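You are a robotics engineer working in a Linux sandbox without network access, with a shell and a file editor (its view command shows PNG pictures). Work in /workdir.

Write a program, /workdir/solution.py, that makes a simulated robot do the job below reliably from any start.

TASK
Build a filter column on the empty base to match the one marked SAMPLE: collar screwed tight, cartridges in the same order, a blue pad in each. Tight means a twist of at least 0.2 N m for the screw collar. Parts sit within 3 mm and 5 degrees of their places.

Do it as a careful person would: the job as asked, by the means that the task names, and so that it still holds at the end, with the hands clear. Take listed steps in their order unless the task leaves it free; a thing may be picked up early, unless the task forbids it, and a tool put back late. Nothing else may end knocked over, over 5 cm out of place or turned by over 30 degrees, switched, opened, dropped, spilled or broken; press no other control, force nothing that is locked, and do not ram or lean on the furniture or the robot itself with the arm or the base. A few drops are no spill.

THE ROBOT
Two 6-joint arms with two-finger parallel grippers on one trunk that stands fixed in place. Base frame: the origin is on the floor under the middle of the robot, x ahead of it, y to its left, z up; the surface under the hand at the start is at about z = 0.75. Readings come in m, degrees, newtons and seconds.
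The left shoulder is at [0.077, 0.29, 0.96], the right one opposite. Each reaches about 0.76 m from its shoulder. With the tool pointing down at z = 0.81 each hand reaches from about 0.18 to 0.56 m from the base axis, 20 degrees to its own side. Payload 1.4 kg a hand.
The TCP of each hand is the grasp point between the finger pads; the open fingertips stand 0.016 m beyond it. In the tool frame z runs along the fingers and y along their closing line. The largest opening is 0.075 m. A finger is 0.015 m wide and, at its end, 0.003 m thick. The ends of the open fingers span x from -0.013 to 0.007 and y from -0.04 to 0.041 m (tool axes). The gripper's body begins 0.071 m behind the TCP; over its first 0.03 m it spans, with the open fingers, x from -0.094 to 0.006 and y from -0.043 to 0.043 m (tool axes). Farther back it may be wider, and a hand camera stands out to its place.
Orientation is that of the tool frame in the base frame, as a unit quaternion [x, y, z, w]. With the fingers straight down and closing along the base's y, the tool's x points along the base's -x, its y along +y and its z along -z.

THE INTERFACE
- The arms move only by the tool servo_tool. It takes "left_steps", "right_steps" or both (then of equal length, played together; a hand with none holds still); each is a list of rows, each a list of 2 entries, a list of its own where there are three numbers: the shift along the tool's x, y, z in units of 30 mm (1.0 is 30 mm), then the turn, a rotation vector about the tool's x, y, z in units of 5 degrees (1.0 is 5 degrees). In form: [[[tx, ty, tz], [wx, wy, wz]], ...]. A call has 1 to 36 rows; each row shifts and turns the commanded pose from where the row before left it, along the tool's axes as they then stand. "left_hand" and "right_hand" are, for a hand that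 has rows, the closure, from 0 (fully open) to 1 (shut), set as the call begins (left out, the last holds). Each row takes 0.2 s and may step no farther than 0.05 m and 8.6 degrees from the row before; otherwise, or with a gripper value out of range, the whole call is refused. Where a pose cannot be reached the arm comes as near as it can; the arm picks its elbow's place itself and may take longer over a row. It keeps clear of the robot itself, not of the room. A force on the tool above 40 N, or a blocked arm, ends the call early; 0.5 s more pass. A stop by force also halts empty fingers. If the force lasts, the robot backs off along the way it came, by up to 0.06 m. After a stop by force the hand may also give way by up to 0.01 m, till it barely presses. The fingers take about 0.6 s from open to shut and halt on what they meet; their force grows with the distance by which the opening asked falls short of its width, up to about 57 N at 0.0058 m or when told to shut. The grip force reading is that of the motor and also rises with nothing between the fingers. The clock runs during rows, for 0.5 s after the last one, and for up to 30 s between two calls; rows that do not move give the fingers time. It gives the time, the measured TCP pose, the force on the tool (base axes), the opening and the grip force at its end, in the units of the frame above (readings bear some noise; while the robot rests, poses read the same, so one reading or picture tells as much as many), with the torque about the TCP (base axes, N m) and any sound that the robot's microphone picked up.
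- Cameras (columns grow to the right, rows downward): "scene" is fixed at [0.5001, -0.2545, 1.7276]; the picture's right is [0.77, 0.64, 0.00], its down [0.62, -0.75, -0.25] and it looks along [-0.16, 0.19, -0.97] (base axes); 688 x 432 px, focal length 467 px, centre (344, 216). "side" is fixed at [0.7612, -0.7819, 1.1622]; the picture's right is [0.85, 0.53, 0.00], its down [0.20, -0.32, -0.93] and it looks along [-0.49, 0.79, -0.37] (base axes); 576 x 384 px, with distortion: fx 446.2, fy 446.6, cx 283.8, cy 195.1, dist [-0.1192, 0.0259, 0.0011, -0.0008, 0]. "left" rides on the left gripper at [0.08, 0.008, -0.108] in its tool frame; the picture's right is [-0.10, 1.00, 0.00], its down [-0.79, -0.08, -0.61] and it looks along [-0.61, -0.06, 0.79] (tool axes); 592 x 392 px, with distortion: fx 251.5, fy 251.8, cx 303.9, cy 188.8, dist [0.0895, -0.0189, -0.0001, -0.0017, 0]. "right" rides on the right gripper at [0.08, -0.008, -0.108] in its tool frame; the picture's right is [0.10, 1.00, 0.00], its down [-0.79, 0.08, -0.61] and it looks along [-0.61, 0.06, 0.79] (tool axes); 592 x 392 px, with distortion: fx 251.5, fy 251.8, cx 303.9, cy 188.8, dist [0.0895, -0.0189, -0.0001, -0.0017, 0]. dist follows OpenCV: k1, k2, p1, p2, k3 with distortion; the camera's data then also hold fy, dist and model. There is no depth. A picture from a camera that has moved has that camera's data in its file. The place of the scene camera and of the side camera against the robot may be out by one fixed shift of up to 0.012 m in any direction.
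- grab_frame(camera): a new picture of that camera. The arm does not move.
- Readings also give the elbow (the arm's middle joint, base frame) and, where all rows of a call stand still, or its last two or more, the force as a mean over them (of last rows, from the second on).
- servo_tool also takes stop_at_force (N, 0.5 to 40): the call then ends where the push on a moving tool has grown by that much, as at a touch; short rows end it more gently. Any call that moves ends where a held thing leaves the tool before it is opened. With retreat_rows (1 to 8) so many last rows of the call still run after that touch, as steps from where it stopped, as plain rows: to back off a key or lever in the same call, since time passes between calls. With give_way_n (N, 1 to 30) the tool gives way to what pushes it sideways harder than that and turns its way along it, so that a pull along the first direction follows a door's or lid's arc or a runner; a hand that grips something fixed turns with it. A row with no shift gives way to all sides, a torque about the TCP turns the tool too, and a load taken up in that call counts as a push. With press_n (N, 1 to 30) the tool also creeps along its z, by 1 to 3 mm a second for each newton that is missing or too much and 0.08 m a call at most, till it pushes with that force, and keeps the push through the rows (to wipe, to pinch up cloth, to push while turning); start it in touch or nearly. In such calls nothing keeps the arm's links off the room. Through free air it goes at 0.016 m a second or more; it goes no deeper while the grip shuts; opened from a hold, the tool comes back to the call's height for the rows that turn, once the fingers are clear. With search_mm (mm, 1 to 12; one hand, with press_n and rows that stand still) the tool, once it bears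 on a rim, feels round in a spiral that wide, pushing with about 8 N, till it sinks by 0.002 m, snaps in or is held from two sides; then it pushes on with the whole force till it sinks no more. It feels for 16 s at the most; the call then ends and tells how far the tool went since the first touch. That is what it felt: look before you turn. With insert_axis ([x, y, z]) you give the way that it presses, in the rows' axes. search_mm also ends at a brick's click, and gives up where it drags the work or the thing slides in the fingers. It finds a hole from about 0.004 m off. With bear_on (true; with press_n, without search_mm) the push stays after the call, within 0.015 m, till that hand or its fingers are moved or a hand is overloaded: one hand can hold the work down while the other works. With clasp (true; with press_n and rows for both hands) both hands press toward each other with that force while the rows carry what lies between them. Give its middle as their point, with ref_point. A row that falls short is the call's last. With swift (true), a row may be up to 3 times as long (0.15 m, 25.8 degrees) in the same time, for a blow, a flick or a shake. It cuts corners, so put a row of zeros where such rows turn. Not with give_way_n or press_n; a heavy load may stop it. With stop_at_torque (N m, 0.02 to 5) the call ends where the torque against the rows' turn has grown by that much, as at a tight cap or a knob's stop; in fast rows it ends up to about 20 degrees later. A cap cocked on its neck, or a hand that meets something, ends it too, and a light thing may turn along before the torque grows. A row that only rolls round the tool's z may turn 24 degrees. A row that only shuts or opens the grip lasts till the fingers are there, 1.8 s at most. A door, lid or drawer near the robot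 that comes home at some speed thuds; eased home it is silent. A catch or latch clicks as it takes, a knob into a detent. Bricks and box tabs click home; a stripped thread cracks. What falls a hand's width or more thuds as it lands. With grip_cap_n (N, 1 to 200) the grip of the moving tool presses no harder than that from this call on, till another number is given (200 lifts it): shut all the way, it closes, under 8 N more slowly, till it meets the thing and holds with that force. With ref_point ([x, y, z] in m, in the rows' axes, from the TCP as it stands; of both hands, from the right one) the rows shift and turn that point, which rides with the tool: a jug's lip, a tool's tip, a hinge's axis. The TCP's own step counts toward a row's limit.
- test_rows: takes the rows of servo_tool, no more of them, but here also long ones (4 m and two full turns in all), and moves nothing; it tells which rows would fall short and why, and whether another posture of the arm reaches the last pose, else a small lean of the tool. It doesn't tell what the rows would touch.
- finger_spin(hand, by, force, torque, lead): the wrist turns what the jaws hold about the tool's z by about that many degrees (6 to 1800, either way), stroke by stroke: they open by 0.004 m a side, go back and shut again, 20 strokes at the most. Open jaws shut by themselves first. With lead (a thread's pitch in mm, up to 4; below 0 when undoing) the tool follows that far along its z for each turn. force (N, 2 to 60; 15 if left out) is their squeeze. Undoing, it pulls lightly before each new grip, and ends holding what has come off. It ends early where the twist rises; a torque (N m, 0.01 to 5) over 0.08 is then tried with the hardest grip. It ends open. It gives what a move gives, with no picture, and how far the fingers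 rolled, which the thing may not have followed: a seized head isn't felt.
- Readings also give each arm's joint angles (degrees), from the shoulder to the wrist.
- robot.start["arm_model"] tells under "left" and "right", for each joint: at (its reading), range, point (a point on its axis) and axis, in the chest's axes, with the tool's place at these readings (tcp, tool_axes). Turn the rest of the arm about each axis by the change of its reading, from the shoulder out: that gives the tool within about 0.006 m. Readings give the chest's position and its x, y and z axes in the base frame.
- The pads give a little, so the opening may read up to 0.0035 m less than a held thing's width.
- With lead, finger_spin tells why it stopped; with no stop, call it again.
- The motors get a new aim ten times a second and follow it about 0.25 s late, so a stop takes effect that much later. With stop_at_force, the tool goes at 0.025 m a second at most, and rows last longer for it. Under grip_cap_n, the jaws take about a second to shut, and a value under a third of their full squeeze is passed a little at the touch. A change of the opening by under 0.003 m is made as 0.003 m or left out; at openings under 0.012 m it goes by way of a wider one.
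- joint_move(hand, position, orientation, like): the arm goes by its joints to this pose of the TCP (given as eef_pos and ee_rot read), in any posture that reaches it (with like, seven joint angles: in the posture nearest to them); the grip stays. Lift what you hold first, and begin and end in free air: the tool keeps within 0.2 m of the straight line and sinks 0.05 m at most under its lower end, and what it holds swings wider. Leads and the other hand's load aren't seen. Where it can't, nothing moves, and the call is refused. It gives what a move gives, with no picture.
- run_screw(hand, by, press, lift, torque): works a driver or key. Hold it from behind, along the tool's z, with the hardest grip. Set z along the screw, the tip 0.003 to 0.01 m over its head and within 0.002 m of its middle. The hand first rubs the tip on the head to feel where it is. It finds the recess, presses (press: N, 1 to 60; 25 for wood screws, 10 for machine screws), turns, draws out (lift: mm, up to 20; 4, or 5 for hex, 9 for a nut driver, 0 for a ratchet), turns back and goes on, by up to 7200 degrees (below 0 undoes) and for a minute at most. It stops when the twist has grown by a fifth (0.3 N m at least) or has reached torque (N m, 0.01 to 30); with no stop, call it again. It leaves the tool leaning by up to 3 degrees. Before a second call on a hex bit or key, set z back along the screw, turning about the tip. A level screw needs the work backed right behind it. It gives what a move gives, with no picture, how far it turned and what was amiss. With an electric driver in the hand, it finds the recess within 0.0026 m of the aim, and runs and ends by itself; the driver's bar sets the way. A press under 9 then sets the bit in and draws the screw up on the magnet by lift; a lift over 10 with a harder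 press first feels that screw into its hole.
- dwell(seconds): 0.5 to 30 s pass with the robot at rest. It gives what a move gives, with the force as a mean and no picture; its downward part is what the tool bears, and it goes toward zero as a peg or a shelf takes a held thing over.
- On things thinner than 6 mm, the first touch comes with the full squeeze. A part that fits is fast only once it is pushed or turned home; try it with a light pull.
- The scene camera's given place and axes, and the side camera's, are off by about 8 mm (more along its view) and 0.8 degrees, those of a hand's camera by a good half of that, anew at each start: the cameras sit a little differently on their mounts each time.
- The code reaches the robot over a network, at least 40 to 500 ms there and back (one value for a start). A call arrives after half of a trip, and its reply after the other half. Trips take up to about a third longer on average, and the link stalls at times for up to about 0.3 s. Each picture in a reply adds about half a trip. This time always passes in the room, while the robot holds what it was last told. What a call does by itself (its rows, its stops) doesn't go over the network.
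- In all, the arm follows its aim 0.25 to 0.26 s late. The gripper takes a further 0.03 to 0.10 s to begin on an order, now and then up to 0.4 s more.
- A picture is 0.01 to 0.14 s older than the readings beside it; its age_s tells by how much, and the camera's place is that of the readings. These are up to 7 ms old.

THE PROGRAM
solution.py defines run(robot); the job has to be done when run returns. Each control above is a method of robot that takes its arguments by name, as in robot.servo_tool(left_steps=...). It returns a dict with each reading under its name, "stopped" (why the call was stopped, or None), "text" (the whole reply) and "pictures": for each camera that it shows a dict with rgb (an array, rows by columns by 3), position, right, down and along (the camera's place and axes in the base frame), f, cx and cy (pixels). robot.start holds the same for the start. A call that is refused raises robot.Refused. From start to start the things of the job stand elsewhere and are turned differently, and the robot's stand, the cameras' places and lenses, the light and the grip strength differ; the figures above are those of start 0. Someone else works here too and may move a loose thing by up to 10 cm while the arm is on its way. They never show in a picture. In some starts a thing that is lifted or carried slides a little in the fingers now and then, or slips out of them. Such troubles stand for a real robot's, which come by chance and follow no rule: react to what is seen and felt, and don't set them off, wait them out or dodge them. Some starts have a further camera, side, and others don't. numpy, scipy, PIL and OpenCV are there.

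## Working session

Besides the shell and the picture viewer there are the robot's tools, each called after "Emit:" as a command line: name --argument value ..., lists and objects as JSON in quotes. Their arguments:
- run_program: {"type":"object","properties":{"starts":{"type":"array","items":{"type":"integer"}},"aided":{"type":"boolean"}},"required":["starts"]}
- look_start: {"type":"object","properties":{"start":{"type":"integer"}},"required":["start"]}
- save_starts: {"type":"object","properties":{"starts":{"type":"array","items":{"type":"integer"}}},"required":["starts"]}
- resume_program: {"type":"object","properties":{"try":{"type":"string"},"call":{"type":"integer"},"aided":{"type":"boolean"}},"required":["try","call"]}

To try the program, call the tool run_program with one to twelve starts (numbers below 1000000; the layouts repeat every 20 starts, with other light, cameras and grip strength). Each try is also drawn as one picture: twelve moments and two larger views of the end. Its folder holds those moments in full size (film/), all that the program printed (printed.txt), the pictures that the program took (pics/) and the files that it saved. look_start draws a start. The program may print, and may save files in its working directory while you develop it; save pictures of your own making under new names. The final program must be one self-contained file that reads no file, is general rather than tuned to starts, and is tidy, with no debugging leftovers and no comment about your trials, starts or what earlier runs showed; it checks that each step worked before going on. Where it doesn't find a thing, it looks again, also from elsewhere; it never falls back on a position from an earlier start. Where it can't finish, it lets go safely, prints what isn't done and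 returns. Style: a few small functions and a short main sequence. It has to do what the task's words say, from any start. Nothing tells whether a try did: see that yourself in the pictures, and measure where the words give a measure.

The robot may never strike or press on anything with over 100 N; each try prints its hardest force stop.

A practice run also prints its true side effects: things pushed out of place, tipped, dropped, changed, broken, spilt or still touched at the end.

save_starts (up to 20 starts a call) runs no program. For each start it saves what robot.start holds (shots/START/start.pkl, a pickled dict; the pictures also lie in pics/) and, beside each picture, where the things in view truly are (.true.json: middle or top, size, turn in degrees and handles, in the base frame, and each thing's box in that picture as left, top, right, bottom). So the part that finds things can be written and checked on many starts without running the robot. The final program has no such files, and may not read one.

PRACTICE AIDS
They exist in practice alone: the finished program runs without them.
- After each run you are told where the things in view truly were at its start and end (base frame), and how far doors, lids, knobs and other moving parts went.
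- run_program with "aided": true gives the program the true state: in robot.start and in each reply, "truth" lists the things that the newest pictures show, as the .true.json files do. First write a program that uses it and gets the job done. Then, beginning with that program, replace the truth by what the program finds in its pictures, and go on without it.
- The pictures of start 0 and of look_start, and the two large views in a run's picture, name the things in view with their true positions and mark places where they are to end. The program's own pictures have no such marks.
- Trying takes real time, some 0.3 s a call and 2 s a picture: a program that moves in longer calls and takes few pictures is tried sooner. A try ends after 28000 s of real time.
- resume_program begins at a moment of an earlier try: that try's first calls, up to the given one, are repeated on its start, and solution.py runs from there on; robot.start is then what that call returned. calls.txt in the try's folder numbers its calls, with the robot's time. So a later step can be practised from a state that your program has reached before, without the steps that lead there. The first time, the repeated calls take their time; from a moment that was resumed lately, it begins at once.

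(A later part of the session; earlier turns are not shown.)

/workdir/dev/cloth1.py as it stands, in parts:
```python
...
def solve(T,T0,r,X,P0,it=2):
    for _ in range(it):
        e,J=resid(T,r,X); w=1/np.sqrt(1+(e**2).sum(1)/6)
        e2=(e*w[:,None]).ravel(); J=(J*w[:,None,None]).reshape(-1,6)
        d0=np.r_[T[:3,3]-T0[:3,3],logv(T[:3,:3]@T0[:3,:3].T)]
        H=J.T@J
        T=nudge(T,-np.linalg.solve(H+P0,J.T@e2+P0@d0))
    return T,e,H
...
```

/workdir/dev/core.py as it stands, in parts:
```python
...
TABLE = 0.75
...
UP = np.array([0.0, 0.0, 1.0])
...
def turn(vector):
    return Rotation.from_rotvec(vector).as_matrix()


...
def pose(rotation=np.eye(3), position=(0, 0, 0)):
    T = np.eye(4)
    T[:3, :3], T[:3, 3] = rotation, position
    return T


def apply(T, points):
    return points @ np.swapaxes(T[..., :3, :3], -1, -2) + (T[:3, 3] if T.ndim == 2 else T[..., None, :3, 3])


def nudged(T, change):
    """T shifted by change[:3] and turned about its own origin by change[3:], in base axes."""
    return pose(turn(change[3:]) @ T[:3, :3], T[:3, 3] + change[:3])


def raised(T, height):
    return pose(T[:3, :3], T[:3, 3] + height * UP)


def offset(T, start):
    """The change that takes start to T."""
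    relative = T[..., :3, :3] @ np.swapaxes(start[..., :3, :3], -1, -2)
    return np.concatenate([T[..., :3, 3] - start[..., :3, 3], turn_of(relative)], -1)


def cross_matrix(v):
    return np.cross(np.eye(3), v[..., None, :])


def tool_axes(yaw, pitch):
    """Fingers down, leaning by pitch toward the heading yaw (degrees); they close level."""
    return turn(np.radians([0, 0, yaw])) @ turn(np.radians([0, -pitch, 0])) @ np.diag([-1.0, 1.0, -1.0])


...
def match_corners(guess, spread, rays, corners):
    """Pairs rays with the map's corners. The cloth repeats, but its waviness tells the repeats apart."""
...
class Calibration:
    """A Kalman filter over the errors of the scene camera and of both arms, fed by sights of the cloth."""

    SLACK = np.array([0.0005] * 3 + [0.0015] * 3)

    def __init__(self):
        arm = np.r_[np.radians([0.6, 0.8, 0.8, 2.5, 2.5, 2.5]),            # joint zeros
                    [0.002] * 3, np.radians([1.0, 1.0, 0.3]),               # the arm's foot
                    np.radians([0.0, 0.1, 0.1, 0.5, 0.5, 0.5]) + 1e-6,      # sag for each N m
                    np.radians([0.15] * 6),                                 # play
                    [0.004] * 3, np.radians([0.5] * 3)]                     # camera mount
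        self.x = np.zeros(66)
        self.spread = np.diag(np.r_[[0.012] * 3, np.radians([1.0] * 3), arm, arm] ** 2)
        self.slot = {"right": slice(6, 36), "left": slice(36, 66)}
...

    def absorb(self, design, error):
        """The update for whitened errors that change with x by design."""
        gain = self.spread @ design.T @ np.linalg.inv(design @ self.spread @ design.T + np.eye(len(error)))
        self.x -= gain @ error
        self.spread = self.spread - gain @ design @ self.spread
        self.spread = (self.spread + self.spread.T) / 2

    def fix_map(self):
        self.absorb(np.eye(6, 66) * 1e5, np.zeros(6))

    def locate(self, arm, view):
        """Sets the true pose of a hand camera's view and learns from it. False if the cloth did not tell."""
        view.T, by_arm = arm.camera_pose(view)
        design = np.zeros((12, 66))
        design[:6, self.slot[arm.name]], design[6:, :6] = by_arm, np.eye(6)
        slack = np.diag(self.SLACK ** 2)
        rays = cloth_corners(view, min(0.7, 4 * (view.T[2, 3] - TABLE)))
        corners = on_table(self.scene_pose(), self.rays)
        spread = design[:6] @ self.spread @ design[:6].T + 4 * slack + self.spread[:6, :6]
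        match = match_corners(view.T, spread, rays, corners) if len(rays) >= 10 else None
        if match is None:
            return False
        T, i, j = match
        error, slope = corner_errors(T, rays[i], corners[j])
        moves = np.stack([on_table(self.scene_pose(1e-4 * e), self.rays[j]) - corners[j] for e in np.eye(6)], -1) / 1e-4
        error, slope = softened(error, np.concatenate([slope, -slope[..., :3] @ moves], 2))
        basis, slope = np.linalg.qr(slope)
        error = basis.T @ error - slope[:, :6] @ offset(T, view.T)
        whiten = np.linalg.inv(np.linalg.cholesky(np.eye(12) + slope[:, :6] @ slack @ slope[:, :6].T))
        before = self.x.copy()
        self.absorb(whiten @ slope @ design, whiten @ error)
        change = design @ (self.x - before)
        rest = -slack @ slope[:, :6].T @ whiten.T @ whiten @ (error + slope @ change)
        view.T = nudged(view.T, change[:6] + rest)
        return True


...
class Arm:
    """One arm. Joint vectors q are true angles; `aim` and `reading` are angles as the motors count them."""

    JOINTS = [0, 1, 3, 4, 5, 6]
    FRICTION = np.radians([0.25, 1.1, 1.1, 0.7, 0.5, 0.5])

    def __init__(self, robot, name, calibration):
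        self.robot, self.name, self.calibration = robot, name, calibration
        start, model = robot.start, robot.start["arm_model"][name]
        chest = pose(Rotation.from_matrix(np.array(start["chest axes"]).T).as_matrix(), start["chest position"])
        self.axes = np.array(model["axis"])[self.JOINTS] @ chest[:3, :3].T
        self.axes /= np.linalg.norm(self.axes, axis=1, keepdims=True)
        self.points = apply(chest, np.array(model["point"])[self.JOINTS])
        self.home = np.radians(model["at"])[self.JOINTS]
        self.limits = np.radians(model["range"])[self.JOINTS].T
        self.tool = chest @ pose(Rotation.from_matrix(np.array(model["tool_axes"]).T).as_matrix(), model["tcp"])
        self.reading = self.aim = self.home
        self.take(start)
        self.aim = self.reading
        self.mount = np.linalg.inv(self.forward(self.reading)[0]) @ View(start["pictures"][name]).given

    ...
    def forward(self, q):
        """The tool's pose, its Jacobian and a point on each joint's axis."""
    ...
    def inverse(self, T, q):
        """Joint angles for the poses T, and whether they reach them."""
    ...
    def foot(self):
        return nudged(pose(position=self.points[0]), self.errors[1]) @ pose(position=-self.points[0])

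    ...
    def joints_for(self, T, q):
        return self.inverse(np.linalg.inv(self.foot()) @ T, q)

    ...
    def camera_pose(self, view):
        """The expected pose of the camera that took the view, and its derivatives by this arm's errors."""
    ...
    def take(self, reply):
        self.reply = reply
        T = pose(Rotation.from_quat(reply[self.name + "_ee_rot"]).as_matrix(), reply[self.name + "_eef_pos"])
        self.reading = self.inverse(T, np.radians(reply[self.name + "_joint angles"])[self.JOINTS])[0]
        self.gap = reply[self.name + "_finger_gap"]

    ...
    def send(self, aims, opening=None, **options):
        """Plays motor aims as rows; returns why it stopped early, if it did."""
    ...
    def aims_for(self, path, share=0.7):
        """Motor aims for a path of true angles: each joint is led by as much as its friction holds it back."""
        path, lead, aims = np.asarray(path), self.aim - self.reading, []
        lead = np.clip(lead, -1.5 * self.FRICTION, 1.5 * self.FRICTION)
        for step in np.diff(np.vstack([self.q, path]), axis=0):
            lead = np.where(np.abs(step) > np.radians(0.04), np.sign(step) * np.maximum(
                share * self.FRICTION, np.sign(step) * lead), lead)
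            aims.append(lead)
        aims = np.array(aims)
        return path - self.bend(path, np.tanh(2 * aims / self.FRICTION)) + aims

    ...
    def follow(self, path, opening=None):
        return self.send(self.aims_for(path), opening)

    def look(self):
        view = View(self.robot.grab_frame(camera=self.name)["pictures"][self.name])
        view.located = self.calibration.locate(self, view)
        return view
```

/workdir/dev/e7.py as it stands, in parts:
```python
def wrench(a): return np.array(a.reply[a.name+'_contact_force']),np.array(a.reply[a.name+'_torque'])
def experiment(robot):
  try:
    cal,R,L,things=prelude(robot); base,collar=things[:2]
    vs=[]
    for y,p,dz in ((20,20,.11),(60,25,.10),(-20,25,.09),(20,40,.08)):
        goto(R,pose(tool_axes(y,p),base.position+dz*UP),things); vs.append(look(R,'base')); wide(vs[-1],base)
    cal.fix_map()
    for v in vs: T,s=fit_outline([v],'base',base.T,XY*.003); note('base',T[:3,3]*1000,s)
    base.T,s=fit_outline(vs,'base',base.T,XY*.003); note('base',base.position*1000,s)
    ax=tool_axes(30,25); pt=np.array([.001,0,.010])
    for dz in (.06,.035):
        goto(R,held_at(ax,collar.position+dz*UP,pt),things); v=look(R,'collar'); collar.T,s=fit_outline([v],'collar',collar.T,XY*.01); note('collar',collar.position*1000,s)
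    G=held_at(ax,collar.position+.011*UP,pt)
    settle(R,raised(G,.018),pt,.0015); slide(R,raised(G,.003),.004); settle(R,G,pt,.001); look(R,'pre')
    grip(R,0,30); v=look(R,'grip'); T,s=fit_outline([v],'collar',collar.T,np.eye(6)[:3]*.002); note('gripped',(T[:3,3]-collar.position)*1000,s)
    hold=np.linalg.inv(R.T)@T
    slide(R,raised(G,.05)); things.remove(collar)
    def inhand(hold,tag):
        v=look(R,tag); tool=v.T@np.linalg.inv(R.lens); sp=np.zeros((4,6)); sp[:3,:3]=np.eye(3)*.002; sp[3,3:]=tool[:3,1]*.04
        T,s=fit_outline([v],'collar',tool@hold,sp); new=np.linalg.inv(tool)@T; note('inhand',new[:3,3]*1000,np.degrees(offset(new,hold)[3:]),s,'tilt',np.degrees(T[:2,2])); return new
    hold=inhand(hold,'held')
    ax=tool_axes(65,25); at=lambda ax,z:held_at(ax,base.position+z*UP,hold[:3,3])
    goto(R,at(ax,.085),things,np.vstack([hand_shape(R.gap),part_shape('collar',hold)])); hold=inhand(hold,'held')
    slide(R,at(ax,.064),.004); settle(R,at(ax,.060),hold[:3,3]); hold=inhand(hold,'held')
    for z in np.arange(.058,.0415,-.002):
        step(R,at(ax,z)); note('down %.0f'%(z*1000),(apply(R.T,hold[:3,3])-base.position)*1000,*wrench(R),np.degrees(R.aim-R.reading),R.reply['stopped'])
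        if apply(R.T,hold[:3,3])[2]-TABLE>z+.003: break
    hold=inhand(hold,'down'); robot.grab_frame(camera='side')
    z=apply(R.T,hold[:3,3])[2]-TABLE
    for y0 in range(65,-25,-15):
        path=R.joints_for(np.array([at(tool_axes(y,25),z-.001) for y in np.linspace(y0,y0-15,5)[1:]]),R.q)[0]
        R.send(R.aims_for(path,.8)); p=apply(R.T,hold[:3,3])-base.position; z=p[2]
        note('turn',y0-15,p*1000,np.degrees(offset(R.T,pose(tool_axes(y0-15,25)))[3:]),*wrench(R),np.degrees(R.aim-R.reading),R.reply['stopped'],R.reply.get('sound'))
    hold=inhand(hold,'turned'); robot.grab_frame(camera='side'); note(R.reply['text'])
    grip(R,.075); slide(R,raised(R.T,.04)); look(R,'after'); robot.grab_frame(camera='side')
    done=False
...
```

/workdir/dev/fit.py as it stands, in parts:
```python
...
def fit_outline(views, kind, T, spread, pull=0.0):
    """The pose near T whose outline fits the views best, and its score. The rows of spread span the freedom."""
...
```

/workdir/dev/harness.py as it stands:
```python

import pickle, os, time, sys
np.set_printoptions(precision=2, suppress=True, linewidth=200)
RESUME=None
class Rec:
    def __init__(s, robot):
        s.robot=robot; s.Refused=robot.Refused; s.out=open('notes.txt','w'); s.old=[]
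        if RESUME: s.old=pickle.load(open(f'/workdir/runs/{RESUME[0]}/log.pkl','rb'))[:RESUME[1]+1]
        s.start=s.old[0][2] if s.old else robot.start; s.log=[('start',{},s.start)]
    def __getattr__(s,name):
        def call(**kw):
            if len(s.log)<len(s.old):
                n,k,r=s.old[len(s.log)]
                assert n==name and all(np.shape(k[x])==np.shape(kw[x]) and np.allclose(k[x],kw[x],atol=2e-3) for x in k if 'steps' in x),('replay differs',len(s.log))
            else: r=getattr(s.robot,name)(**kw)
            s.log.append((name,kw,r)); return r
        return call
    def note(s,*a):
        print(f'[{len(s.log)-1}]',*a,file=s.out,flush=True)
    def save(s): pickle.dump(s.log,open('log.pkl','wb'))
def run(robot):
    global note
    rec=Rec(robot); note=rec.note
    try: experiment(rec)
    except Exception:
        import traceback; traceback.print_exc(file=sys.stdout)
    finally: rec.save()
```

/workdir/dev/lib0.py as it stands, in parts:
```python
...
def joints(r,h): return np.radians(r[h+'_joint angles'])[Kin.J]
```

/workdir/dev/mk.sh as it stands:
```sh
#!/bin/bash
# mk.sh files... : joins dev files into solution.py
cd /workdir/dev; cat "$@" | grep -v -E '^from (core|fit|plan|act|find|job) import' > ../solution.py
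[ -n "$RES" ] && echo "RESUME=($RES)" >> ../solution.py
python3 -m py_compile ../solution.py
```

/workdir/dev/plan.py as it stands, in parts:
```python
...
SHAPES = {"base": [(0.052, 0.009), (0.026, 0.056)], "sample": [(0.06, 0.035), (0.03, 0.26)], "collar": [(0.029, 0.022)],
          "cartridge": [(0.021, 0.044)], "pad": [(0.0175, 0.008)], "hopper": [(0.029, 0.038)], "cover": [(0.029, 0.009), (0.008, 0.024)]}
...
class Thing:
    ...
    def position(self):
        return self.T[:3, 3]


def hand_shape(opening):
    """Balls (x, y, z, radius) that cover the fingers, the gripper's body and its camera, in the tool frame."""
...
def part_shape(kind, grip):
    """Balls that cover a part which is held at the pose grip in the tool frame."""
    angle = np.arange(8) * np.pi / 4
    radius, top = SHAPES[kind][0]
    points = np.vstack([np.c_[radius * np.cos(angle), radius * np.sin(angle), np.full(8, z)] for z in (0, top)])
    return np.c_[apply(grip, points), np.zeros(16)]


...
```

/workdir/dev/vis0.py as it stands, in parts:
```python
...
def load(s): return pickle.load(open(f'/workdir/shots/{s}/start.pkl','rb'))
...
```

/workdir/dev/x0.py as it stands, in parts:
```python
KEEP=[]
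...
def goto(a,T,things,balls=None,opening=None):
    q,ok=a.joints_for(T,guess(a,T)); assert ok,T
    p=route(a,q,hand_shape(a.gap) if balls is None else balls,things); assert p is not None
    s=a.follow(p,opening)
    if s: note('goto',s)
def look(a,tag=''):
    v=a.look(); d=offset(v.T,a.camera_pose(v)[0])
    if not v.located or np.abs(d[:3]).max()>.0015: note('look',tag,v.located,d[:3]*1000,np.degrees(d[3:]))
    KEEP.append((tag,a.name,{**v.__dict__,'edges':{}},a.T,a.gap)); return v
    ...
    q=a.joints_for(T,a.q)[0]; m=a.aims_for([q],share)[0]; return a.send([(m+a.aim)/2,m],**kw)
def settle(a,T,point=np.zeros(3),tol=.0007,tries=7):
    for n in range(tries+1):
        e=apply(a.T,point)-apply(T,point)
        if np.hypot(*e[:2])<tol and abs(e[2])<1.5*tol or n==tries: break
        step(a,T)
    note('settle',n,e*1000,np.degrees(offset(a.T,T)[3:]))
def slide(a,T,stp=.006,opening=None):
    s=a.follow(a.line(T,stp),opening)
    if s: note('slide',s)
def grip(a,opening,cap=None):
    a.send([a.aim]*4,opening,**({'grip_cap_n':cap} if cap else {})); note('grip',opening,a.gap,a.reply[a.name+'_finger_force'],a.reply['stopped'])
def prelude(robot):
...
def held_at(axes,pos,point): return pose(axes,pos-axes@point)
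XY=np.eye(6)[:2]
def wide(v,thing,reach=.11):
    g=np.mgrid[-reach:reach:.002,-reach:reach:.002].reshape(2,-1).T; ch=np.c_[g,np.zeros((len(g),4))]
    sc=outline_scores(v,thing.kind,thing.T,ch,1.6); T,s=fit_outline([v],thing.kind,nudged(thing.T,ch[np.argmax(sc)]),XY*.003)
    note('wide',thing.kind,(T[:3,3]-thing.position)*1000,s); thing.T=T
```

Emit:
resume_program --try "007_start0" --call 69

```text
start 0: the program ran to its end; ended at 321 s after 131 calls; force stops 0; side effects: none; picture: runs/008_start0/film.png
truly, at the start (base frame, m): column base middle [0.541, -0.086, 0.778], turned 68.0 degrees; quartz cartridge middle [0.351, -0.353, 0.772], turned 175.0 degrees; strainer pad middle [0.42, -0.079, 0.754], turned -40.0 degrees; carbon cartridge middle [0.406, -0.158, 0.772], turned -71.0 degrees; strainer pad middle [0.397, 0.012, 0.754], turned -170.0 degrees; porcelain cartridge middle [0.5, -0.211, 0.772], turned 151.0 degrees; strainer pad middle [0.362, 0.249, 0.754], turned -1.0 degrees; granite cartridge middle [0.38, -0.257, 0.772], turned 110.0 degrees; strainer pad middle [0.391, 0.125, 0.754], turned 50.0 degrees; filling hopper middle [0.316, 0.109, 0.769], turned -104.0 degrees; dust cover middle [0.437, -0.379, 0.762], turned 11.0 degrees; screw collar middle [0.322, -0.116, 0.761], turned -96.0 degrees; sample column middle [0.482, 0.254, 0.88], turned -116.0 degrees
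truly, at the end (base frame, m): column base middle [0.523, -0.066, 0.778], turned -34.0 degrees; quartz cartridge middle [0.351, -0.353, 0.772], turned 175.0 degrees; strainer pad middle [0.42, -0.079, 0.754], turned -40.0 degrees; carbon cartridge middle [0.406, -0.158, 0.772], turned -71.0 degrees; strainer pad middle [0.397, 0.012, 0.754], turned -170.0 degrees; porcelain cartridge middle [0.5, -0.211, 0.772], turned 151.0 degrees; strainer pad middle [0.362, 0.249, 0.754], turned -1.0 degrees; granite cartridge middle [0.38, -0.257, 0.772], turned 110.0 degrees; strainer pad middle [0.391, 0.125, 0.754], turned 50.0 degrees; filling hopper middle [0.316, 0.109, 0.769], turned -104.0 degrees; dust cover middle [0.437, -0.379, 0.762], turned 11.0 degrees; screw collar middle [0.523, -0.066, 0.807], turned 0.0 degrees; one-pin jumper connector middle [0.741, -0.148, 0.751], turned 103.0 degrees; small bag middle [0.7, -0.217, 0.753], turned -94.0 degrees; three-pin jumper connector middle [0.762, -0.137, 0.751], turned 91.0 degrees; lamp button middle [0.745, 0.085, 0.776], slid to -0.0 (shut 0.0, open 0.003)
truly, parts that move: lamp button slides from 0 (shut) to 3 (open) mm: -0 at the start, -0 to -0 on the way, -0 at the end
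```

```bash
cd /workdir/runs/; ls; tail -n +45 008*/notes.txt | cut -c1-170
```

```text
002_start0
003_start0
003_start1
004_start0
005_start0
006_start0
007_start0
008_start0
right_finger_force: 26.3
right_joint angles: [26.1, 60.6, 0.0, 50.1, 56.5, 108.6, 48.3]
right_elbow: [0.284, -0.19, 1.09]
right joints allow a turn about the tool's z of: [60.0, -170.0]
chest position: [0.0001, -0.0, 0.9599]
chest axes: [[1.0, 0.0, 0.0], [0.0, 1.0, 0.0], [0.0, 0.0, 1.0]]
[66] grip 0.075 0.0747 0.2 None
[72] settle 2 [-0.29 -0.31  0.27] [ 0.1  -0.06  0.1 ]
[73] collar [ 0.07 -0.9  50.3 ] 1.6601888217376461 base [ 0.36 -0.34  0.  ] 1.08387785656014
[74] grip 0 0.0568 26.6 None
[75] turn 50 [-1.44 -0.77 48.97] 1.4 [11.5  3.3  0.5] [ 0.05 -0.05  0.16] [-1.85  0.94  1.85] None []
[76] turn 35 [-1.48 -0.85 48.92] 1.1 [10.6  4.1  2. ] [-0.06  0.17  0.1 ] [-0.52  1.4   1.85] None []
[77] turn 20 [-1.26 -0.23 49.01] 0.8 [ 7.3  1.7 -0.7] [0.18 0.05 0.12] [0.55 1.12 1.44] None []
[78] turn 5 [-0.5   0.31 48.9 ] 1.0 [-12.4  -6.8  -1.2] [0.05 0.   0.09] [1.48 1.06 1.66] None []
[79] turn -10 [-0.06  0.32 48.75] 0.9 [-12.1  -7.5  -1.2] [0.13 0.04 0.1 ] [1.18 1.13 1.66] None []
[80] turn -25 [ 0.47  0.47 48.87] 1.1 [-11.8  -7.6  -2. ] [0.01 0.09 0.12] [2.01 0.99 1.87] None []
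[81] turn -40 [ 1.77  1.13 48.8 ] 1.4 [-12.2  -8.5  -0.6] [0.01 0.18 0.11] [2.13 0.68 2.16] None []
[82] grip 0.075 0.0747 0.1 None
[84] settle 1 [0.4  0.8  0.95] [-0.03 -0.08  0.32]
[85] collar [-0.14 -1.43 49.97] 1.6576364859752446 base [ 0.32 -0.4   0.  ] 0.970102587948724
[86] grip 0 0.0568 26.6 None
[87] turn 50 [-0.47  0.34 50.99] 1.4 [11.6  3.7  1.3] [0.11 0.   0.12] [-0.82  1.2   1.72] None []
[88] turn 35 [ 0.03  0.21 50.87] 1.0 [11.3  3.4  2.2] [0.07 0.06 0.11] [-1.29  1.26  1.68] None []
[89] turn 20 [ 0.34  0.1  50.87] 0.9 [12.6  5.6  0.8] [0.02 0.21 0.12] [1.23 1.16 1.59] None []
[90] turn 5 [ 1.13  0.38 50.95] 0.8 [-11.3  -7.7  -1.8] [ 0.19 -0.16  0.13] [1.74 0.9  1.6 ] None []
[91] turn -10 [ 1.48  0.09 50.87] 0.9 [-10.9  -7.7  -1.3] [0.08 0.01 0.11] [2.06 0.85 1.75] None []
[92] turn -25 [ 1.99 -0.11 50.91] 0.8 [-13.1  -8.7  -1.7] [ 0.11 -0.07  0.09] [1.53 0.71 1.68] None []
[93] turn -40 [ 3.01 -0.46 51.11] 0.3 [-13.5  -9.5  -1.2] [0.04 0.15 0.15] [1.97 0.17 1.21] None []
[94] grip 0.075 0.0747 0.0 None
[98] settle 3 [ 0.   -0.06  0.47] [0.04 0.08 0.15]
[99] collar [ 0.1  -1.54 48.78] 1.6457808633627553 base [ 0.41 -0.73  0.  ] 1.059705770524109
[100] grip 0 0.057 26.3 None
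[101] turn 50 [-1.   -0.32 48.78] 1.1 [11.2  4.1  1.3] [-0.02  0.16  0.07] [-1.17  1.12  1.52] None []
[102] turn 35 [-0.46 -0.28 48.76] 1.0 [ 8.3  1.5 -0.2] [0.1  0.09 0.13] [-1.13  1.38  1.71] None []
[103] turn 20 [ 0.27 -0.01 48.29] 0.7 [ 5.7  0.6 -0.4] [ 0.11 -0.01  0.11] [0.81 1.18 1.39] None []
[104] turn 5 [ 0.64  0.33 48.54] 0.9 [-11.1  -6.7  -1.4] [0.15 0.04 0.12] [2.09 1.08 1.63] None []
[105] turn -10 [-2.    1.07 48.3 ] 0.9 [-9.6 -6.1 -1.2] [ 0.29 -0.03  0.12] [0.79 1.28 1.51] None []
[106] turn -25 [-1.23  1.37 48.37] 0.9 [-14.5  -8.6   0.1] [ 0.26 -0.09  0.11] [0.84 1.3  1.48] None []
[107] turn -40 [-0.21  1.66 48.5 ] 1.2 [-13.3  -9.2   0.1] [0.15 0.09 0.11] [1.99 1.   1.87] None []
[108] grip 0.075 0.075 0.1 None
[113] settle 4 [-1.19  1.62 -2.74] [-0.01  0.14  0.24]
[114] collar [-2.94 -0.18 48.02] 1.6752728443725704 base [-2.55  0.63  0.  ] 1.1084577627449204
[115] grip 0 0.0561 25.8 None
[116] turn 50 [-2.98  1.31 46.07] 1.4 [11.3  2.1  0.5] [ 0.11 -0.01  0.13] [-1.32  1.82  1.53] None []
[117] turn 35 [-2.57  1.21 45.99] 1.1 [10.9  4.1  0.8] [0.13 0.04 0.09] [-1.92  1.74  1.58] None []
[118] turn 20 [-2.18  0.97 46.01] 0.6 [8.3 2.4 0.2] [ 0.23 -0.05  0.13] [1.13 1.48 1.14] None []
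[119] turn 5 [-2.11  1.11 46.06] 1.0 [-11.1  -7.5   0.1] [0.18 0.1  0.08] [1.36 1.69 1.49] None []
[120] turn -10 [-3.28  2.55 46.26] 1.0 [-13.5  -8.6   0. ] [ 0.3  -0.17  0.15] [0.45 1.45 1.35] None []
[121] turn -25 [-3.07  2.73 46.01] 0.9 [-15.3  -9.3  -0.1] [ 0.28 -0.2   0.12] [0.3  1.59 1.38] None []
[122] turn -40 [-2.29  3.13 46.15] 0.9 [-14.6 -10.    0.5] [ 0.26 -0.15  0.13] [0.48 1.48 1.38] None []
[123] grip 0.075 0.075 0.0 None
[128] settle 4 [-2.11  1.62 -2.13] [-0.08  0.29  0.14]
[129] collar [-5.56  1.39 47.12] 1.7078371407760793 base [-5.36  2.25  0.  ] 1.1580482426863103
[130] grip 0 0.0573 26.6 None
[131] turn 50 [-5.94  4.39 45.27] 0.9 [11.2  3.1  2. ] [0.14 0.09 0.11] [-1.62  1.37  0.61] None []
[132] turn 35 [-4.86  3.16 45.14] 0.9 [11.4  2.5  2.2] [0.15 0.18 0.1 ] [-2.04  1.75  0.92] None []
[133] turn 20 [-4.54  2.47 45.01] 1.8 [8.7 0.9 1.6] [0.37 0.02 0.27] [-0.33  2.31  1.99] None []
[134] turn 5 [-7.51  6.29 45.16] 2.4 [-12.4  -6.5   1. ] [ 0.27 -0.01  0.29] [0.25 2.22 2.16] None []
[135] turn -10 [-7.63  9.84 45.09] 1.9 [-10.3  -4.8   1.3] [0.24 0.   0.33] [-0.6   2.37  1.36] None []
[136] turn -25 [-3.93 10.48 45.12] 2.5 [-14.2  -6.7  -2. ] [ 0.21 -0.09  0.26] [0.85 1.94 2.17] None []
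[137] turn -40 [-1.56 10.29 45.37] 2.2 [-14.3  -8.5   0.6] [ 0.18 -0.12  0.31] [0.96 1.9  2.2 ] None []
[138] grip 0.075 0.075 0.0 None
[143] settle 4 [-1.05  3.06  0.16] [ 0.27 -0.05  0.19]
[144] collar [-4.84  7.94 46.71] 1.6588989866075774 base [-4.43  8.69  0.  ] 1.1787437848488282
[145] grip 0 0.0566 28.1 None
[146] turn 50 [-7.44  6.23 46.5 ] 2.8 [11.4  3.3  1.7] [0.03 0.01 0.35] [-1.84  1.84  2.25] None []
[147] turn 35 [-4.33  8.64 46.3 ] 2.9 [9.7 3.3 1.1] [0.05 0.12 0.39] [-1.6   2.27  2.52] None []
[148] turn 20 [-3.8   8.76 46.3 ] 3.0 [ 8.5  3.8 -0.8] [ 0.02 -0.04  0.37] [0.78 2.15 2.59] None []
[149] turn 5 [-2.97  6.9  46.66] 2.3 [-12.1  -6.1   0. ] [ 0.11 -0.1   0.27] [1.18 1.92 2.18] None []
[150] turn -10 [-2.07  7.48 46.7 ] 2.2 [-12.1  -7.8  -0.6] [0.16 0.   0.29] [1.14 1.88 2.19] None []
[151] turn -25 [-3.26  7.12 46.85] 2.3 [-13.1  -6.7  -1.1] [0.12 0.03 0.25] [1.82 1.8  2.31] None []
[152] turn -40 [-1.32 10.46 47.09] 1.7 [-11.   -7.   -0.7] [0.14 0.08 0.28] [-0.03  1.96  1.68] None []
[153] grip 0.075 0.075 0.1 None
[158] settle 4 [-1.79  1.74 -3.01] [-0.22  0.35  0.12]
[159] collar [-1.48  5.67 46.64] 1.6401550984464364 base [-1.11  6.38  0.  ] 1.2469587086606921
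[160] grip 0 0.0573 27.3 None
[161] turn 50 [-4.24  5.9  43.88] 2.8 [11.8  2.9  1. ] [0.04 0.04 0.37] [-2.06  2.03  2.47] None []
[162] turn 35 [-4.33  7.57 43.75] 2.7 [10.5  3.   3.9] [0.13 0.03 0.36] [-1.18  1.88  2.45] None []
[163] turn 20 [-3.15  8.11 43.71] 2.8 [5.6 1.4 1.9] [0.12 0.03 0.38] [0.15 1.94 2.52] None []
[164] turn 5 [-2.57  8.6  44.19] 2.5 [-12.7  -6.7   0.5] [0.07 0.03 0.29] [-0.21  1.78  2.26] None []
[165] turn -10 [-1.17  6.81 43.93] 2.1 [-13.3  -8.1   0.1] [ 0.07 -0.08  0.28] [1.2  1.55 2.16] None []
[166] turn -25 [-1.71  8.07 44.27] 1.7 [-13.6  -7.4   0. ] [ 0.11 -0.01  0.23] [0.56 1.73 1.7 ] None []
[167] turn -40 [ 0.37  6.45 44.42] 2.1 [-13.5  -8.8  -0.6] [0.01 0.03 0.23] [1.67 0.91 2.34] None []
[168] grip 0.075 0.075 0.2 None
[173] settle 4 [0.3  2.15 1.21] [-0.   -0.27  0.19]
[174] collar [ 2.42 -0.98 46.41] 1.7218390335163316 base [ 2.65 -0.35  0.  ] 0.9893752257234941
[175] grip 0 0.0568 26.4 None
[176] turn 50 [ 0.63  4.54 47.75] 2.5 [11.6  4.4 -2.3] [-0.06 -0.04  0.31] [-1.02  0.93  2.44] None []
[177] turn 35 [ 0.89  6.56 47.77] 2.2 [11.8  3.7  1.3] [-0.02  0.08  0.35] [-0.84  1.    2.38] None []
[178] turn 20 [ 2.51  5.49 47.82] 2.3 [ 5.6  1.7 -0.8] [ 0.   -0.02  0.35] [1.61 0.89 2.63] None []
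[179] turn 5 [ 4.54  0.61 47.87] 1.5 [-11.8  -7.2  -0.4] [ 0.03 -0.16  0.24] [1.29 0.72 2.36] None []
[180] turn -10 [ 0.56  1.08 47.88] 1.8 [-10.8  -8.1   0.4] [-0.04  0.05  0.25] [1.27 0.73 2.52] None []
[181] turn -25 [ 0.14  1.7  47.96] 1.7 [-12.6  -8.6  -0.3] [0.03 0.03 0.24] [0.8  0.61 2.39] None []
[182] turn -40 [ 1.2   0.28 48.21] 1.2 [-12.6  -8.8   0.2] [0.   0.16 0.17] [0.24 0.3  1.96] None []
[183] grip 0.075 0.0745 0.1 None
[188] settle 4 [-0.6   4.05  0.81] [ 0.21 -0.03  0.43]
[189] collar [-2.26 -1.54 46.67] 1.7679538422378116 base [-1.96 -0.84  0.  ] 0.904792770819477
[190] grip 0 0.0566 26.0 None
[191] turn 50 [-2.44  3.93 47.38] 2.9 [11.4  3.1  0.9] [0.04 0.09 0.37] [-2.68  1.57  2.86] None []
[192] turn 35 [-3.22  2.17 47.25] 2.2 [11.3  2.1  2.2] [0.09 0.21 0.36] [-1.49  1.62  2.52] None []
[193] turn 20 [-3.88  3.6  47.38] 2.6 [10.   3.1  1.3] [0.22 0.06 0.38] [-0.11  1.87  2.73] None []
[194] turn 5 [-5.71  3.66 47.37] 2.1 [-12.8  -6.4   1.3] [ 0.16 -0.01  0.3 ] [0.1  1.99 2.21] None []
[195] turn -10 [-8.78  8.05 47.42] 2.2 [-11.6  -6.5   0.8] [ 0.19 -0.05  0.25] [-0.89  2.35  1.75] None []
[196] turn -25 [-10.45  11.41  47.16] 2.5 [-13.3  -8.    1.3] [ 0.37 -0.14  0.26] [-1.02  2.92  1.88] None []
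[197] turn -40 [-11.31  17.04  46.87] 2.7 [-16.   -7.7   0.7] [ 0.28 -0.12  0.22] [-0.66  3.46  1.85] None []
[198] grip 0.075 0.075 0.0 None
[200] look after True [ 0.99  0.3  -2.29] [-0.11  0.28 -0.13]
```

```bash
cd /workdir/dev; cat > joints.py <<'EOF'
from core import *
import pickle
np.set_printoptions(precision=2, suppress=True, linewidth=200)
def trace(run,hand='right'):
    """yields (call index, aims (n,6), reading, reply)"""
    log=pickle.load(open(f'/workdir/runs/{run}/log.pkl','rb'))
    class R: start=log[0][2]
    a=Arm(R,hand,Calibration()); out=[]; T=a.forward(a.aim)[0]; q=a.aim
    for i,(n,k,r) in enumerate(log):
        if n=='servo_tool' and hand+'_steps' in k:
            aims=[]
            for sh,w in k[hand+'_steps']:
                T=T@pose(turn(np.radians(5*np.array(w))),np.array(sh)*.03); q=a.inverse(T,q)[0]; aims.append(q)
            a.take(r); out.append((i,np.array(aims),a.reading,r))
            if r['stopped']: q=a.reading; T=a.forward(q)[0]
    return a,out
if __name__=='__main__':
    import sys
    a,o=trace(sys.argv[1]); prev=None
    for i,aims,rd,r in o:
        if prev is not None and int(sys.argv[2])<=i<=int(sys.argv[3]): print(i,len(aims),'daim',np.degrees(aims[-1]-prev[0]),'dq',np.degrees(rd-prev[1]),'lag',np.degrees(aims[-1]-rd))
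        prev=(aims[-1],rd)
    print(np.degrees(rd))
EOF
python3 joints.py 008_start0 44 55; python3 joints.py 008_start0 109 113;  python3 joints.py 008_start0 154 158
```

```text
44 7 daim [-0.09  1.77  5.16 -5.78 -0.39 -0.34] dq [-0.04  1.8   2.66 -3.31 -0.61 -0.75] lag [-0.36  1.6   0.76 -1.16 -0.85 -0.67]
45 2 daim [-0.04  0.13  0.59 -1.33  0.    1.13] dq [-0.04  0.48  0.14 -0.96 -0.08 -0.04] lag [-0.37  1.24  1.21 -1.53 -0.77  0.5 ]
46 2 daim [-0.01 -2.21  0.45 -0.    0.    0.26] dq [-0.08 -0.18  0.39 -0.46 -0.24  0.35] lag [-0.3  -0.79  1.26 -1.07 -0.53  0.41]
47 2 daim [ 0.76 -0.24  0.06  0.    1.17 -0.87] dq [ 0.32 -0.03  0.02 -0.08  0.28  0.04] lag [ 0.13 -1.    1.3  -0.99  0.37 -0.51]
48 2 daim [ 0.01 -0.22  0.04  1.46  0.13 -0.27] dq [-0.01  0.04 -0.1   0.2   0.01 -0.13] lag [ 0.16 -1.26  1.44  0.27  0.49 -0.65]
49 2 daim [ 0.03 -0.26  0.14 -0.75  0.12 -0.14] dq [ 0.03 -0.   -0.01  0.03  0.09 -0.25] lag [ 0.16 -1.52  1.59 -0.51  0.52 -0.54]
50 2 daim [ 0.   -0.26  0.15 -0.17  0.04  1.02] dq [ 0.02 -0.27  0.68 -0.3   0.02 -0.  ] lag [ 0.14 -1.51  1.05 -0.38  0.54  0.48]
51 2 daim [-0.02  0.01 -2.17  0.92  0.02  0.25] dq [ 0.02  0.28 -0.44  0.37  0.06  0.14] lag [ 0.1  -1.78 -0.67  0.17  0.49  0.59]
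53 2 daim [-0.51 -0.08  1.46 -1.14 -0.98  0.1 ] dq [-0.21 -0.28  0.53 -0.37 -0.12  0.35] lag [-0.2  -1.58  0.25 -0.6  -0.37  0.34]
54 2 daim [-0.1   2.37 -0.02 -0.63 -0.13 -0.96] dq [-0.09  0.27 -0.43 -0.07  0.06 -0.06] lag [-0.22  0.52  0.66 -1.16 -0.55 -0.56]
55 2 daim [-0.01  0.1   0.69 -0.83 -0.19 -0.32] dq [-0.02 -0.06  0.21 -0.8  -0.16 -0.22] lag [-0.21  0.68  1.14 -1.18 -0.58 -0.66]
[ 27.54  71.09  18.9   82.41 112.57  66.18]
109 21 daim [  -6.43   -8.5    15.9   -16.12  -41.21 -106.97] dq [  -5.64   -8.72   16.22  -16.75  -39.68 -105.26] lag [-0.62  1.27 -0.5   0.56 -0.77 -1.32]
110 2 daim [-0.22  0.56  1.5  -1.07 -0.41 -0.41] dq [-0.13  0.03  0.76 -0.04 -0.35 -0.72] lag [-0.71  1.79  0.24 -0.47 -0.82 -1.01]
111 2 daim [-0.    0.38 -1.15 -0.12 -0.   -0.  ] dq [-0.07  0.69 -0.06 -0.07 -0.21 -0.39] lag [-0.63  1.48 -0.85 -0.52 -0.62 -0.62]
112 2 daim [ 0.   -2.29 -0.3  -0.05  1.1   1.12] dq [-0.07  0.   -0.13 -0.24  0.05  0.08] lag [-0.56 -0.81 -1.03 -0.33  0.44  0.42]
113 2 daim [-0.   -0.27 -0.18  0.92  0.2   0.18] dq [ 0.   -0.05  0.02 -0.01  0.14  0.15] lag [-0.56 -1.02 -1.23  0.6   0.5   0.45]
[ 27.54  71.09  18.9   82.41 112.57  66.18]
154 21 daim [  -6.39   -8.24   15.84  -16.35  -41.21 -106.97] dq [  -5.97   -9.55   18.21  -18.72  -39.29 -104.46] lag [-0.63  1.46 -1.09  1.39 -1.12 -2.5 ]
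155 2 daim [-0.18  0.75 -0.19  0.38 -0.41 -0.41] dq [-0.11  0.53 -0.25  0.82 -0.88 -2.1 ] lag [-0.69  1.68 -1.03  0.95 -0.64 -0.81]
156 2 daim [ 0.    0.19  1.68 -1.45  1.1  -0.  ] dq [-0.02  0.51  0.07  0.01  0.12 -0.  ] lag [-0.67  1.36  0.58 -0.51  0.33 -0.8 ]
157 2 daim [ 0.   -2.29  0.03 -0.16  0.09  0.  ] dq [-0.04 -0.1   0.12 -0.12 -0.03 -0.02] lag [-0.63 -0.83  0.5  -0.55  0.45 -0.78]
158 2 daim [-0.   -0.29 -1.18 -0.04  0.12 -0.  ] dq [ 0.02  0.13 -0.31  0.12  0.23  0.09] lag [-0.65 -1.25 -0.37 -0.7   0.33 -0.88]
[ 27.54  71.09  18.9   82.41 112.57  66.18]
```

```bash
cd /workdir/dev; python3 - <<'EOF'
s=open('core.py').read()
s=s.replace('''        match = match_corners(view.T, spread, rays, corners) if len(rays) >= 10 else None
        if match is None:
            return False
''','''        if len(rays) < 10:
            return False
        match = match_corners(view.T, spread, rays, corners) or match_corners(view.T, spread + self.DOUBT, rays, corners)
        if match is None:
            return False
''')
s=s.replace('''    SLACK = np.array([0.0005] * 3 + [0.0015] * 3)
''','''    SLACK = np.array([0.0005] * 3 + [0.0015] * 3)
    DOUBT = np.diag([0.01] * 3 + [0.04] * 3) ** 2
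''')
s=s.replace('''        before = self.x.copy()
        self.absorb(whiten @ slope @ design, whiten @ error)
''','''        before = self.x.copy()
        if not self.absorb(whiten @ slope @ design, whiten @ error, gate=60):
            view.T = T
            return True
''')
s=s.replace('''    def absorb(self, design, error):
        """The update for whitened errors that change with x by design."""
        gain = self.spread @ design.T @ np.linalg.inv(design @ self.spread @ design.T + np.eye(len(error)))
''','''    def absorb(self, design, error, gate=np.inf):
        """The update for whitened errors that change with x by design, unless they are beyond belief."""
        weight = np.linalg.inv(design @ self.spread @ design.T + np.eye(len(error)))
        self.surprise = error @ weight @ error
        if error @ weight @ error > gate:
            return False
        gain = self.spread @ design.T @ weight
''').replace('''        self.spread = (self.spread + self.spread.T) / 2
''','''        self.spread = (self.spread + self.spread.T) / 2
        return True
''')
s=s.replace('''    FRICTION = np.radians([0.25, 1.1, 1.1, 0.7, 0.5, 0.5])
''','''    FRICTION = np.radians([0.3, 1.3, 1.1, 0.8, 0.55, 0.55])
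    STIFFNESS = np.array([80, 80, 80, 10, 10, 10])
''')
s=s.replace('''        self.reading = self.aim = self.home
''','''        self.reading = self.aim = self.home
        self.strain, self.rest = np.zeros(6), np.eye(4)
''')
s=s.replace('''        return nudged(pose(position=self.points[0])''','''        return self.rest @ nudged(pose(position=self.points[0])''')
s=s.replace('''        path, lead, aims = np.asarray(path), self.aim - self.reading, []''','''        path, lead, aims = np.asarray(path), self.aim - self.strain - self.reading, []''')
s=s.replace('''        view.located = self.calibration.locate(self, view)
''','''        self.rest = np.eye(4)
        view.located = self.calibration.locate(self, view)
        self.rest = view.T @ np.linalg.inv(self.camera_pose(view)[0])
''')
s=s.replace('''    def look(self):''','''    def jacobian_at(self, point, q):
        """How a point of the tool and the tool's turn follow the joints."""
        T, jacobian, _ = self.forward(q)
        lever = cross_matrix(T[..., :3, :3] @ point)
        return np.concatenate([jacobian[..., :3, :] - lever @ jacobian[..., 3:, :], jacobian[..., 3:, :]], -2)

    def steer(self, T, point):
        """One fine step that takes a point of the tool to where it is at T, mostly with the nimble wrist joints."""
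        error = np.r_[apply(T, point) - apply(self.T, point), offset(T, self.T)[3:]]
        weight = 1 / np.array([0.0002, 0.0002, 0.0004, 0.02, 0.02, 0.05])
        slope = self.jacobian_at(point, self.q)
        reach = np.linalg.norm(slope[:3], axis=0) + 0.03
        lag = self.aim - self.reading
        cost = 1 / np.radians([0.1, 0.5, 0.06, 2, 2, 0.2])
        for _ in range(2):
            step = np.linalg.solve(slope.T * weight ** 2 @ slope + np.diag(cost ** 2), slope.T * weight ** 2 @ error)
            moving = np.abs(step) * reach > [0.0008, 0.0005, 0.0015, 0.0002, 0.0002, 0.0008]
            cost = np.where(moving, cost, 1e5)
        way = np.sign(step)
        lead = np.where(way * lag > 0.6 * self.FRICTION, lag + 0.05 * way * self.FRICTION, 0.7 * way * self.FRICTION)
        aim = self.reading + np.where(moving, step + lead, np.clip(lag, -0.8 * self.FRICTION, 0.8 * self.FRICTION))
        return self.send([(self.aim + aim) / 2, aim])

    def press(self, path, point, force, share=0.8):
        """Follows a path while a point of the tool comes to bear down with force."""
        aims = self.aims_for(path, share)
        strain = -force * self.jacobian_at(point, np.asarray(path))[:, 2] / self.STIFFNESS
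        ramp = np.minimum(np.arange(1, len(aims) + 1) / 4, 1)[:, None]
        strain = ramp * strain + (1 - ramp) * self.strain
        self.strain = strain[-1]
        return self.send(aims + strain)

    def look(self):''')
open('core.py','w').write(s)
s=open('x0.py').read()
s=s.replace('''        step(a,T)
    note('settle\'''','''        a.steer(T,point)
    note('settle\'''').replace("abs(e[2])<1.5*tol","abs(e[2])<ztol").replace("tol=.0007,tries=7","tol=.0006,tries=8,ztol=.001")
s=s.replace("if not v.located or np.abs(d[:3]).max()>.0015: note('look',tag,v.located,d[:3]*1000,np.degrees(d[3:]))","if not v.located or a.calibration.surprise>30: note('look',tag,v.located,a.calibration.surprise,a.rest[:3,3]*1000)")
s+='''
def wrench(a): return np.array(a.reply[a.name+'_contact_force']),np.array(a.reply[a.name+'_torque'])
GRIPS={'collar':(.058,.003,.006,30),'cartridge':(.042,.016,.012,20),'pad':(.035,.003,.003,8),'hopper':(.058,.022,.008,20),'cover':(.015,.012,.006,20)}
def inhand(a,th,hold,tag='held'):
    v=look(a,tag+' '+th.kind); tool=v.T@np.linalg.inv(a.lens); sp=np.zeros((4,6)); sp[:3,:3]=np.eye(3)*.0015; sp[3,3:]=tool[:3,1]*.03
    T,s=fit_outline([v],th.kind,tool@hold,sp,.02); new=np.linalg.inv(tool)@T; note(tag,th.kind,new[:3,3]*1000,'%.2f'%s,'tilt',np.degrees(T[:2,2])); return new,v
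def pick(a,th,things,yaw,pitch):
    w,low,d,F=GRIPS[th.kind]; ax=tool_axes(yaw,pitch); pt=np.array([.002,0,.016-d]); h=low+d*np.cos(np.radians(pitch))+.005*np.sin(np.radians(pitch)); H=SHAPES[th.kind][-1][1]
    op=min(.075,w+.025); vs=[]
    for y,p,dz in ((yaw-30,max(pitch-20,10),.075),(yaw,pitch,.035)):
        goto(a,held_at(tool_axes(y,p),th.position+(H+dz)*UP,pt),things); vs.append(look(a,'see '+th.kind)); wide(vs[-1],th,.11 if len(vs)==1 and th.kind in('collar','cover','hopper') else .02)
    G=held_at(ax,th.position+h*UP,pt)
    slide(a,raised(G,H-low+.008),.005,op); settle(a,raised(G,H-low+.006),pt,.0015,3,.004); slide(a,raised(G,.005),.004); settle(a,G,pt); vs.append(look(a,'pre '+th.kind))
    th.T,s=fit_outline(vs[-2:],th.kind,th.T,XY*.002)
    grip(a,0,F); hold=np.linalg.inv(a.T)@th.T; note('expected',hold[:3,3]*1000); hold,_=inhand(a,th,hold,'gripped')
    slide(a,raised(G,.06)); things.remove(th); hold,_=inhand(a,th,hold); return hold
def upright(hold,yaw,pos):
    up=hold[:3,2]; return held_at(tool_axes(yaw,np.degrees(np.arctan2(-up[0],-up[2]))),pos,hold[:3,3])
def carry(a,th,hold,things,top,yaw,z,miss=(0,0,0)):
    balls=np.vstack([hand_shape(a.gap),part_shape(th.kind,hold)]); H=top.position[2]+SHAPES[top.kind][-1][1]; at=lambda z:upright(hold,yaw,np.r_[top.position[:2],z]+miss)
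    goto(a,at(H+.035),things,balls); hold,v=inhand(a,th,hold)
    if top.kind=='base': wide(v,top)
    else: T,s=fit_outline([v],top.kind,top.T,XY*.003); note('top',(T[:3,3]-top.position)*1000,s)
    slide(a,at(H+.01),.004); settle(a,at(H+.005),hold[:3,3],ztol=.002); hold,v=inhand(a,th,hold)
    T,s=fit_outline([v],top.kind,top.T,XY*.002); note('top',(T[:3,3]-top.position)*1000,s)
    goal=np.r_[top.position[:2],TABLE+z]; err=lambda:(apply(a.T,hold[:3,3])-goal)*1000; zz=apply(a.T,hold[:3,3])[2]
    while zz>goal[2]-.004:
        zz-=.002; a.steer(at(max(zz,apply(a.T,hold[:3,3])[2]-.003)),hold[:3,3]); note(' down',err(),wrench(a)[0],np.degrees(a.aim-a.reading))
    return hold,err
def push(a,hold,err,forces):
    for F in forces:
        a.press([a.q]*5,hold[:3,3],F); note(' push',F,err(),wrench(a)[0],a.reply['stopped'],a.reply['text'].count('ound'))
def leave(a,th,things,top,z):
    grip(a,min(.075,GRIPS[th.kind][0]+.02)); look(a,'left '+th.kind); slide(a,raised(a.T,.06)); v=look(a,'left '+th.kind)
    th.T=pose(position=np.r_[top.position[:2],TABLE+z]); T,s=fit_outline([v],th.kind,th.T,np.eye(6)[:3]*.002); note('placed',th.kind,(T[:3,3]-th.position)*1000,s); things.append(th)
'''
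open('x0.py','w').write(s)
EOF
cat > e8.py <<'EOF'
def experiment(robot):
  try:
    cal,R,L,things=prelude(robot); base,collar,c1,c2,c3,c4,p1,p2,p3,p4,hopper,cover,_=things
    for y,p,dz in ((20,20,.11),(60,30,.10),(20,40,.08)):
        goto(R,pose(tool_axes(y,p),base.position+dz*UP),things); wide(look(R,'base'),base)
    cal.fix_map(); P=30
    hold=pick(R,collar,things,30,P); hold,err=carry(R,collar,hold,things,base,60,.048); pt=hold[:3,3]
    at=lambda y,z:upright(hold,y,np.r_[base.position[:2],z]); z=apply(R.T,pt)[2]; base_t=[]; done=False
    for k in range(9):
        F=4 if k<4 else 18
        R.press([R.q]*4,pt,F)
        for y0 in range(60,-40,-20):
            path=R.joints_for(np.array([at(y,min(z,apply(R.T,pt)[2])) for y in np.linspace(y0,y0-20,6)[1:]]),R.q)[0]
            R.press(path,pt,F); note(' turn',y0-20,err(),*wrench(R),np.degrees(R.aim-R.strain-R.reading)[3:],R.reply['stopped'])
            if wrench(R)[1][2]>.55: done=True; break
        R.press([R.q]*4,pt,0); grip(R,.075)
        if done: break
        R.follow(R.joints_for(np.array([at(y,z+.004) for y in np.linspace(-40,60,21)[1:]]),R.q)[0])
        v=look(R,'stroke'); collar.T,s=fit_outline([v],'collar',pose(position=np.r_[base.position[:2],z]),np.eye(6)[:3]*.002); B,sb=fit_outline([v],'base',base.T,XY*.002)
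        note('collar',(collar.position-base.position)*1000,s,'base',(B[:3,3]-base.position)*1000,sb); z=collar.position[2]; base.T=B
        settle(R,at(60,z),pt,.001,4,.0015); grip(R,0)
    leave(R,collar,things,base,.046); wide(look(R,'base'),base,.02); collar.T[:2,3]=base.position[:2]
    hold=pick(R,c1,things,0,P); hold,err=carry(R,c1,hold,things,collar,25,.060); push(R,hold,err,(5,10,15,20,0))
    inhand(R,c1,hold,'pushed'); leave(R,c1,things,collar,.060)
    hold=pick(R,p1,things,30,P); hold,err=carry(R,p1,hold,things,c1,25,.104); leave(R,p1,things,c1,.086)
    hold=pick(R,c3,things,10,P); hold,err=carry(R,c3,hold,things,c1,25,.096,miss=(.002,0,0)); push(R,hold,err,(5,10,15,20,0))
    inhand(R,c3,hold,'pushed'); leave(R,c3,things,c1,.096)
  finally: pickle.dump(KEEP,open('keep.pkl','wb'))
EOF
./mk.sh core.py fit.py plan.py harness.py x0.py e8.py
```

```text
(no output)
```

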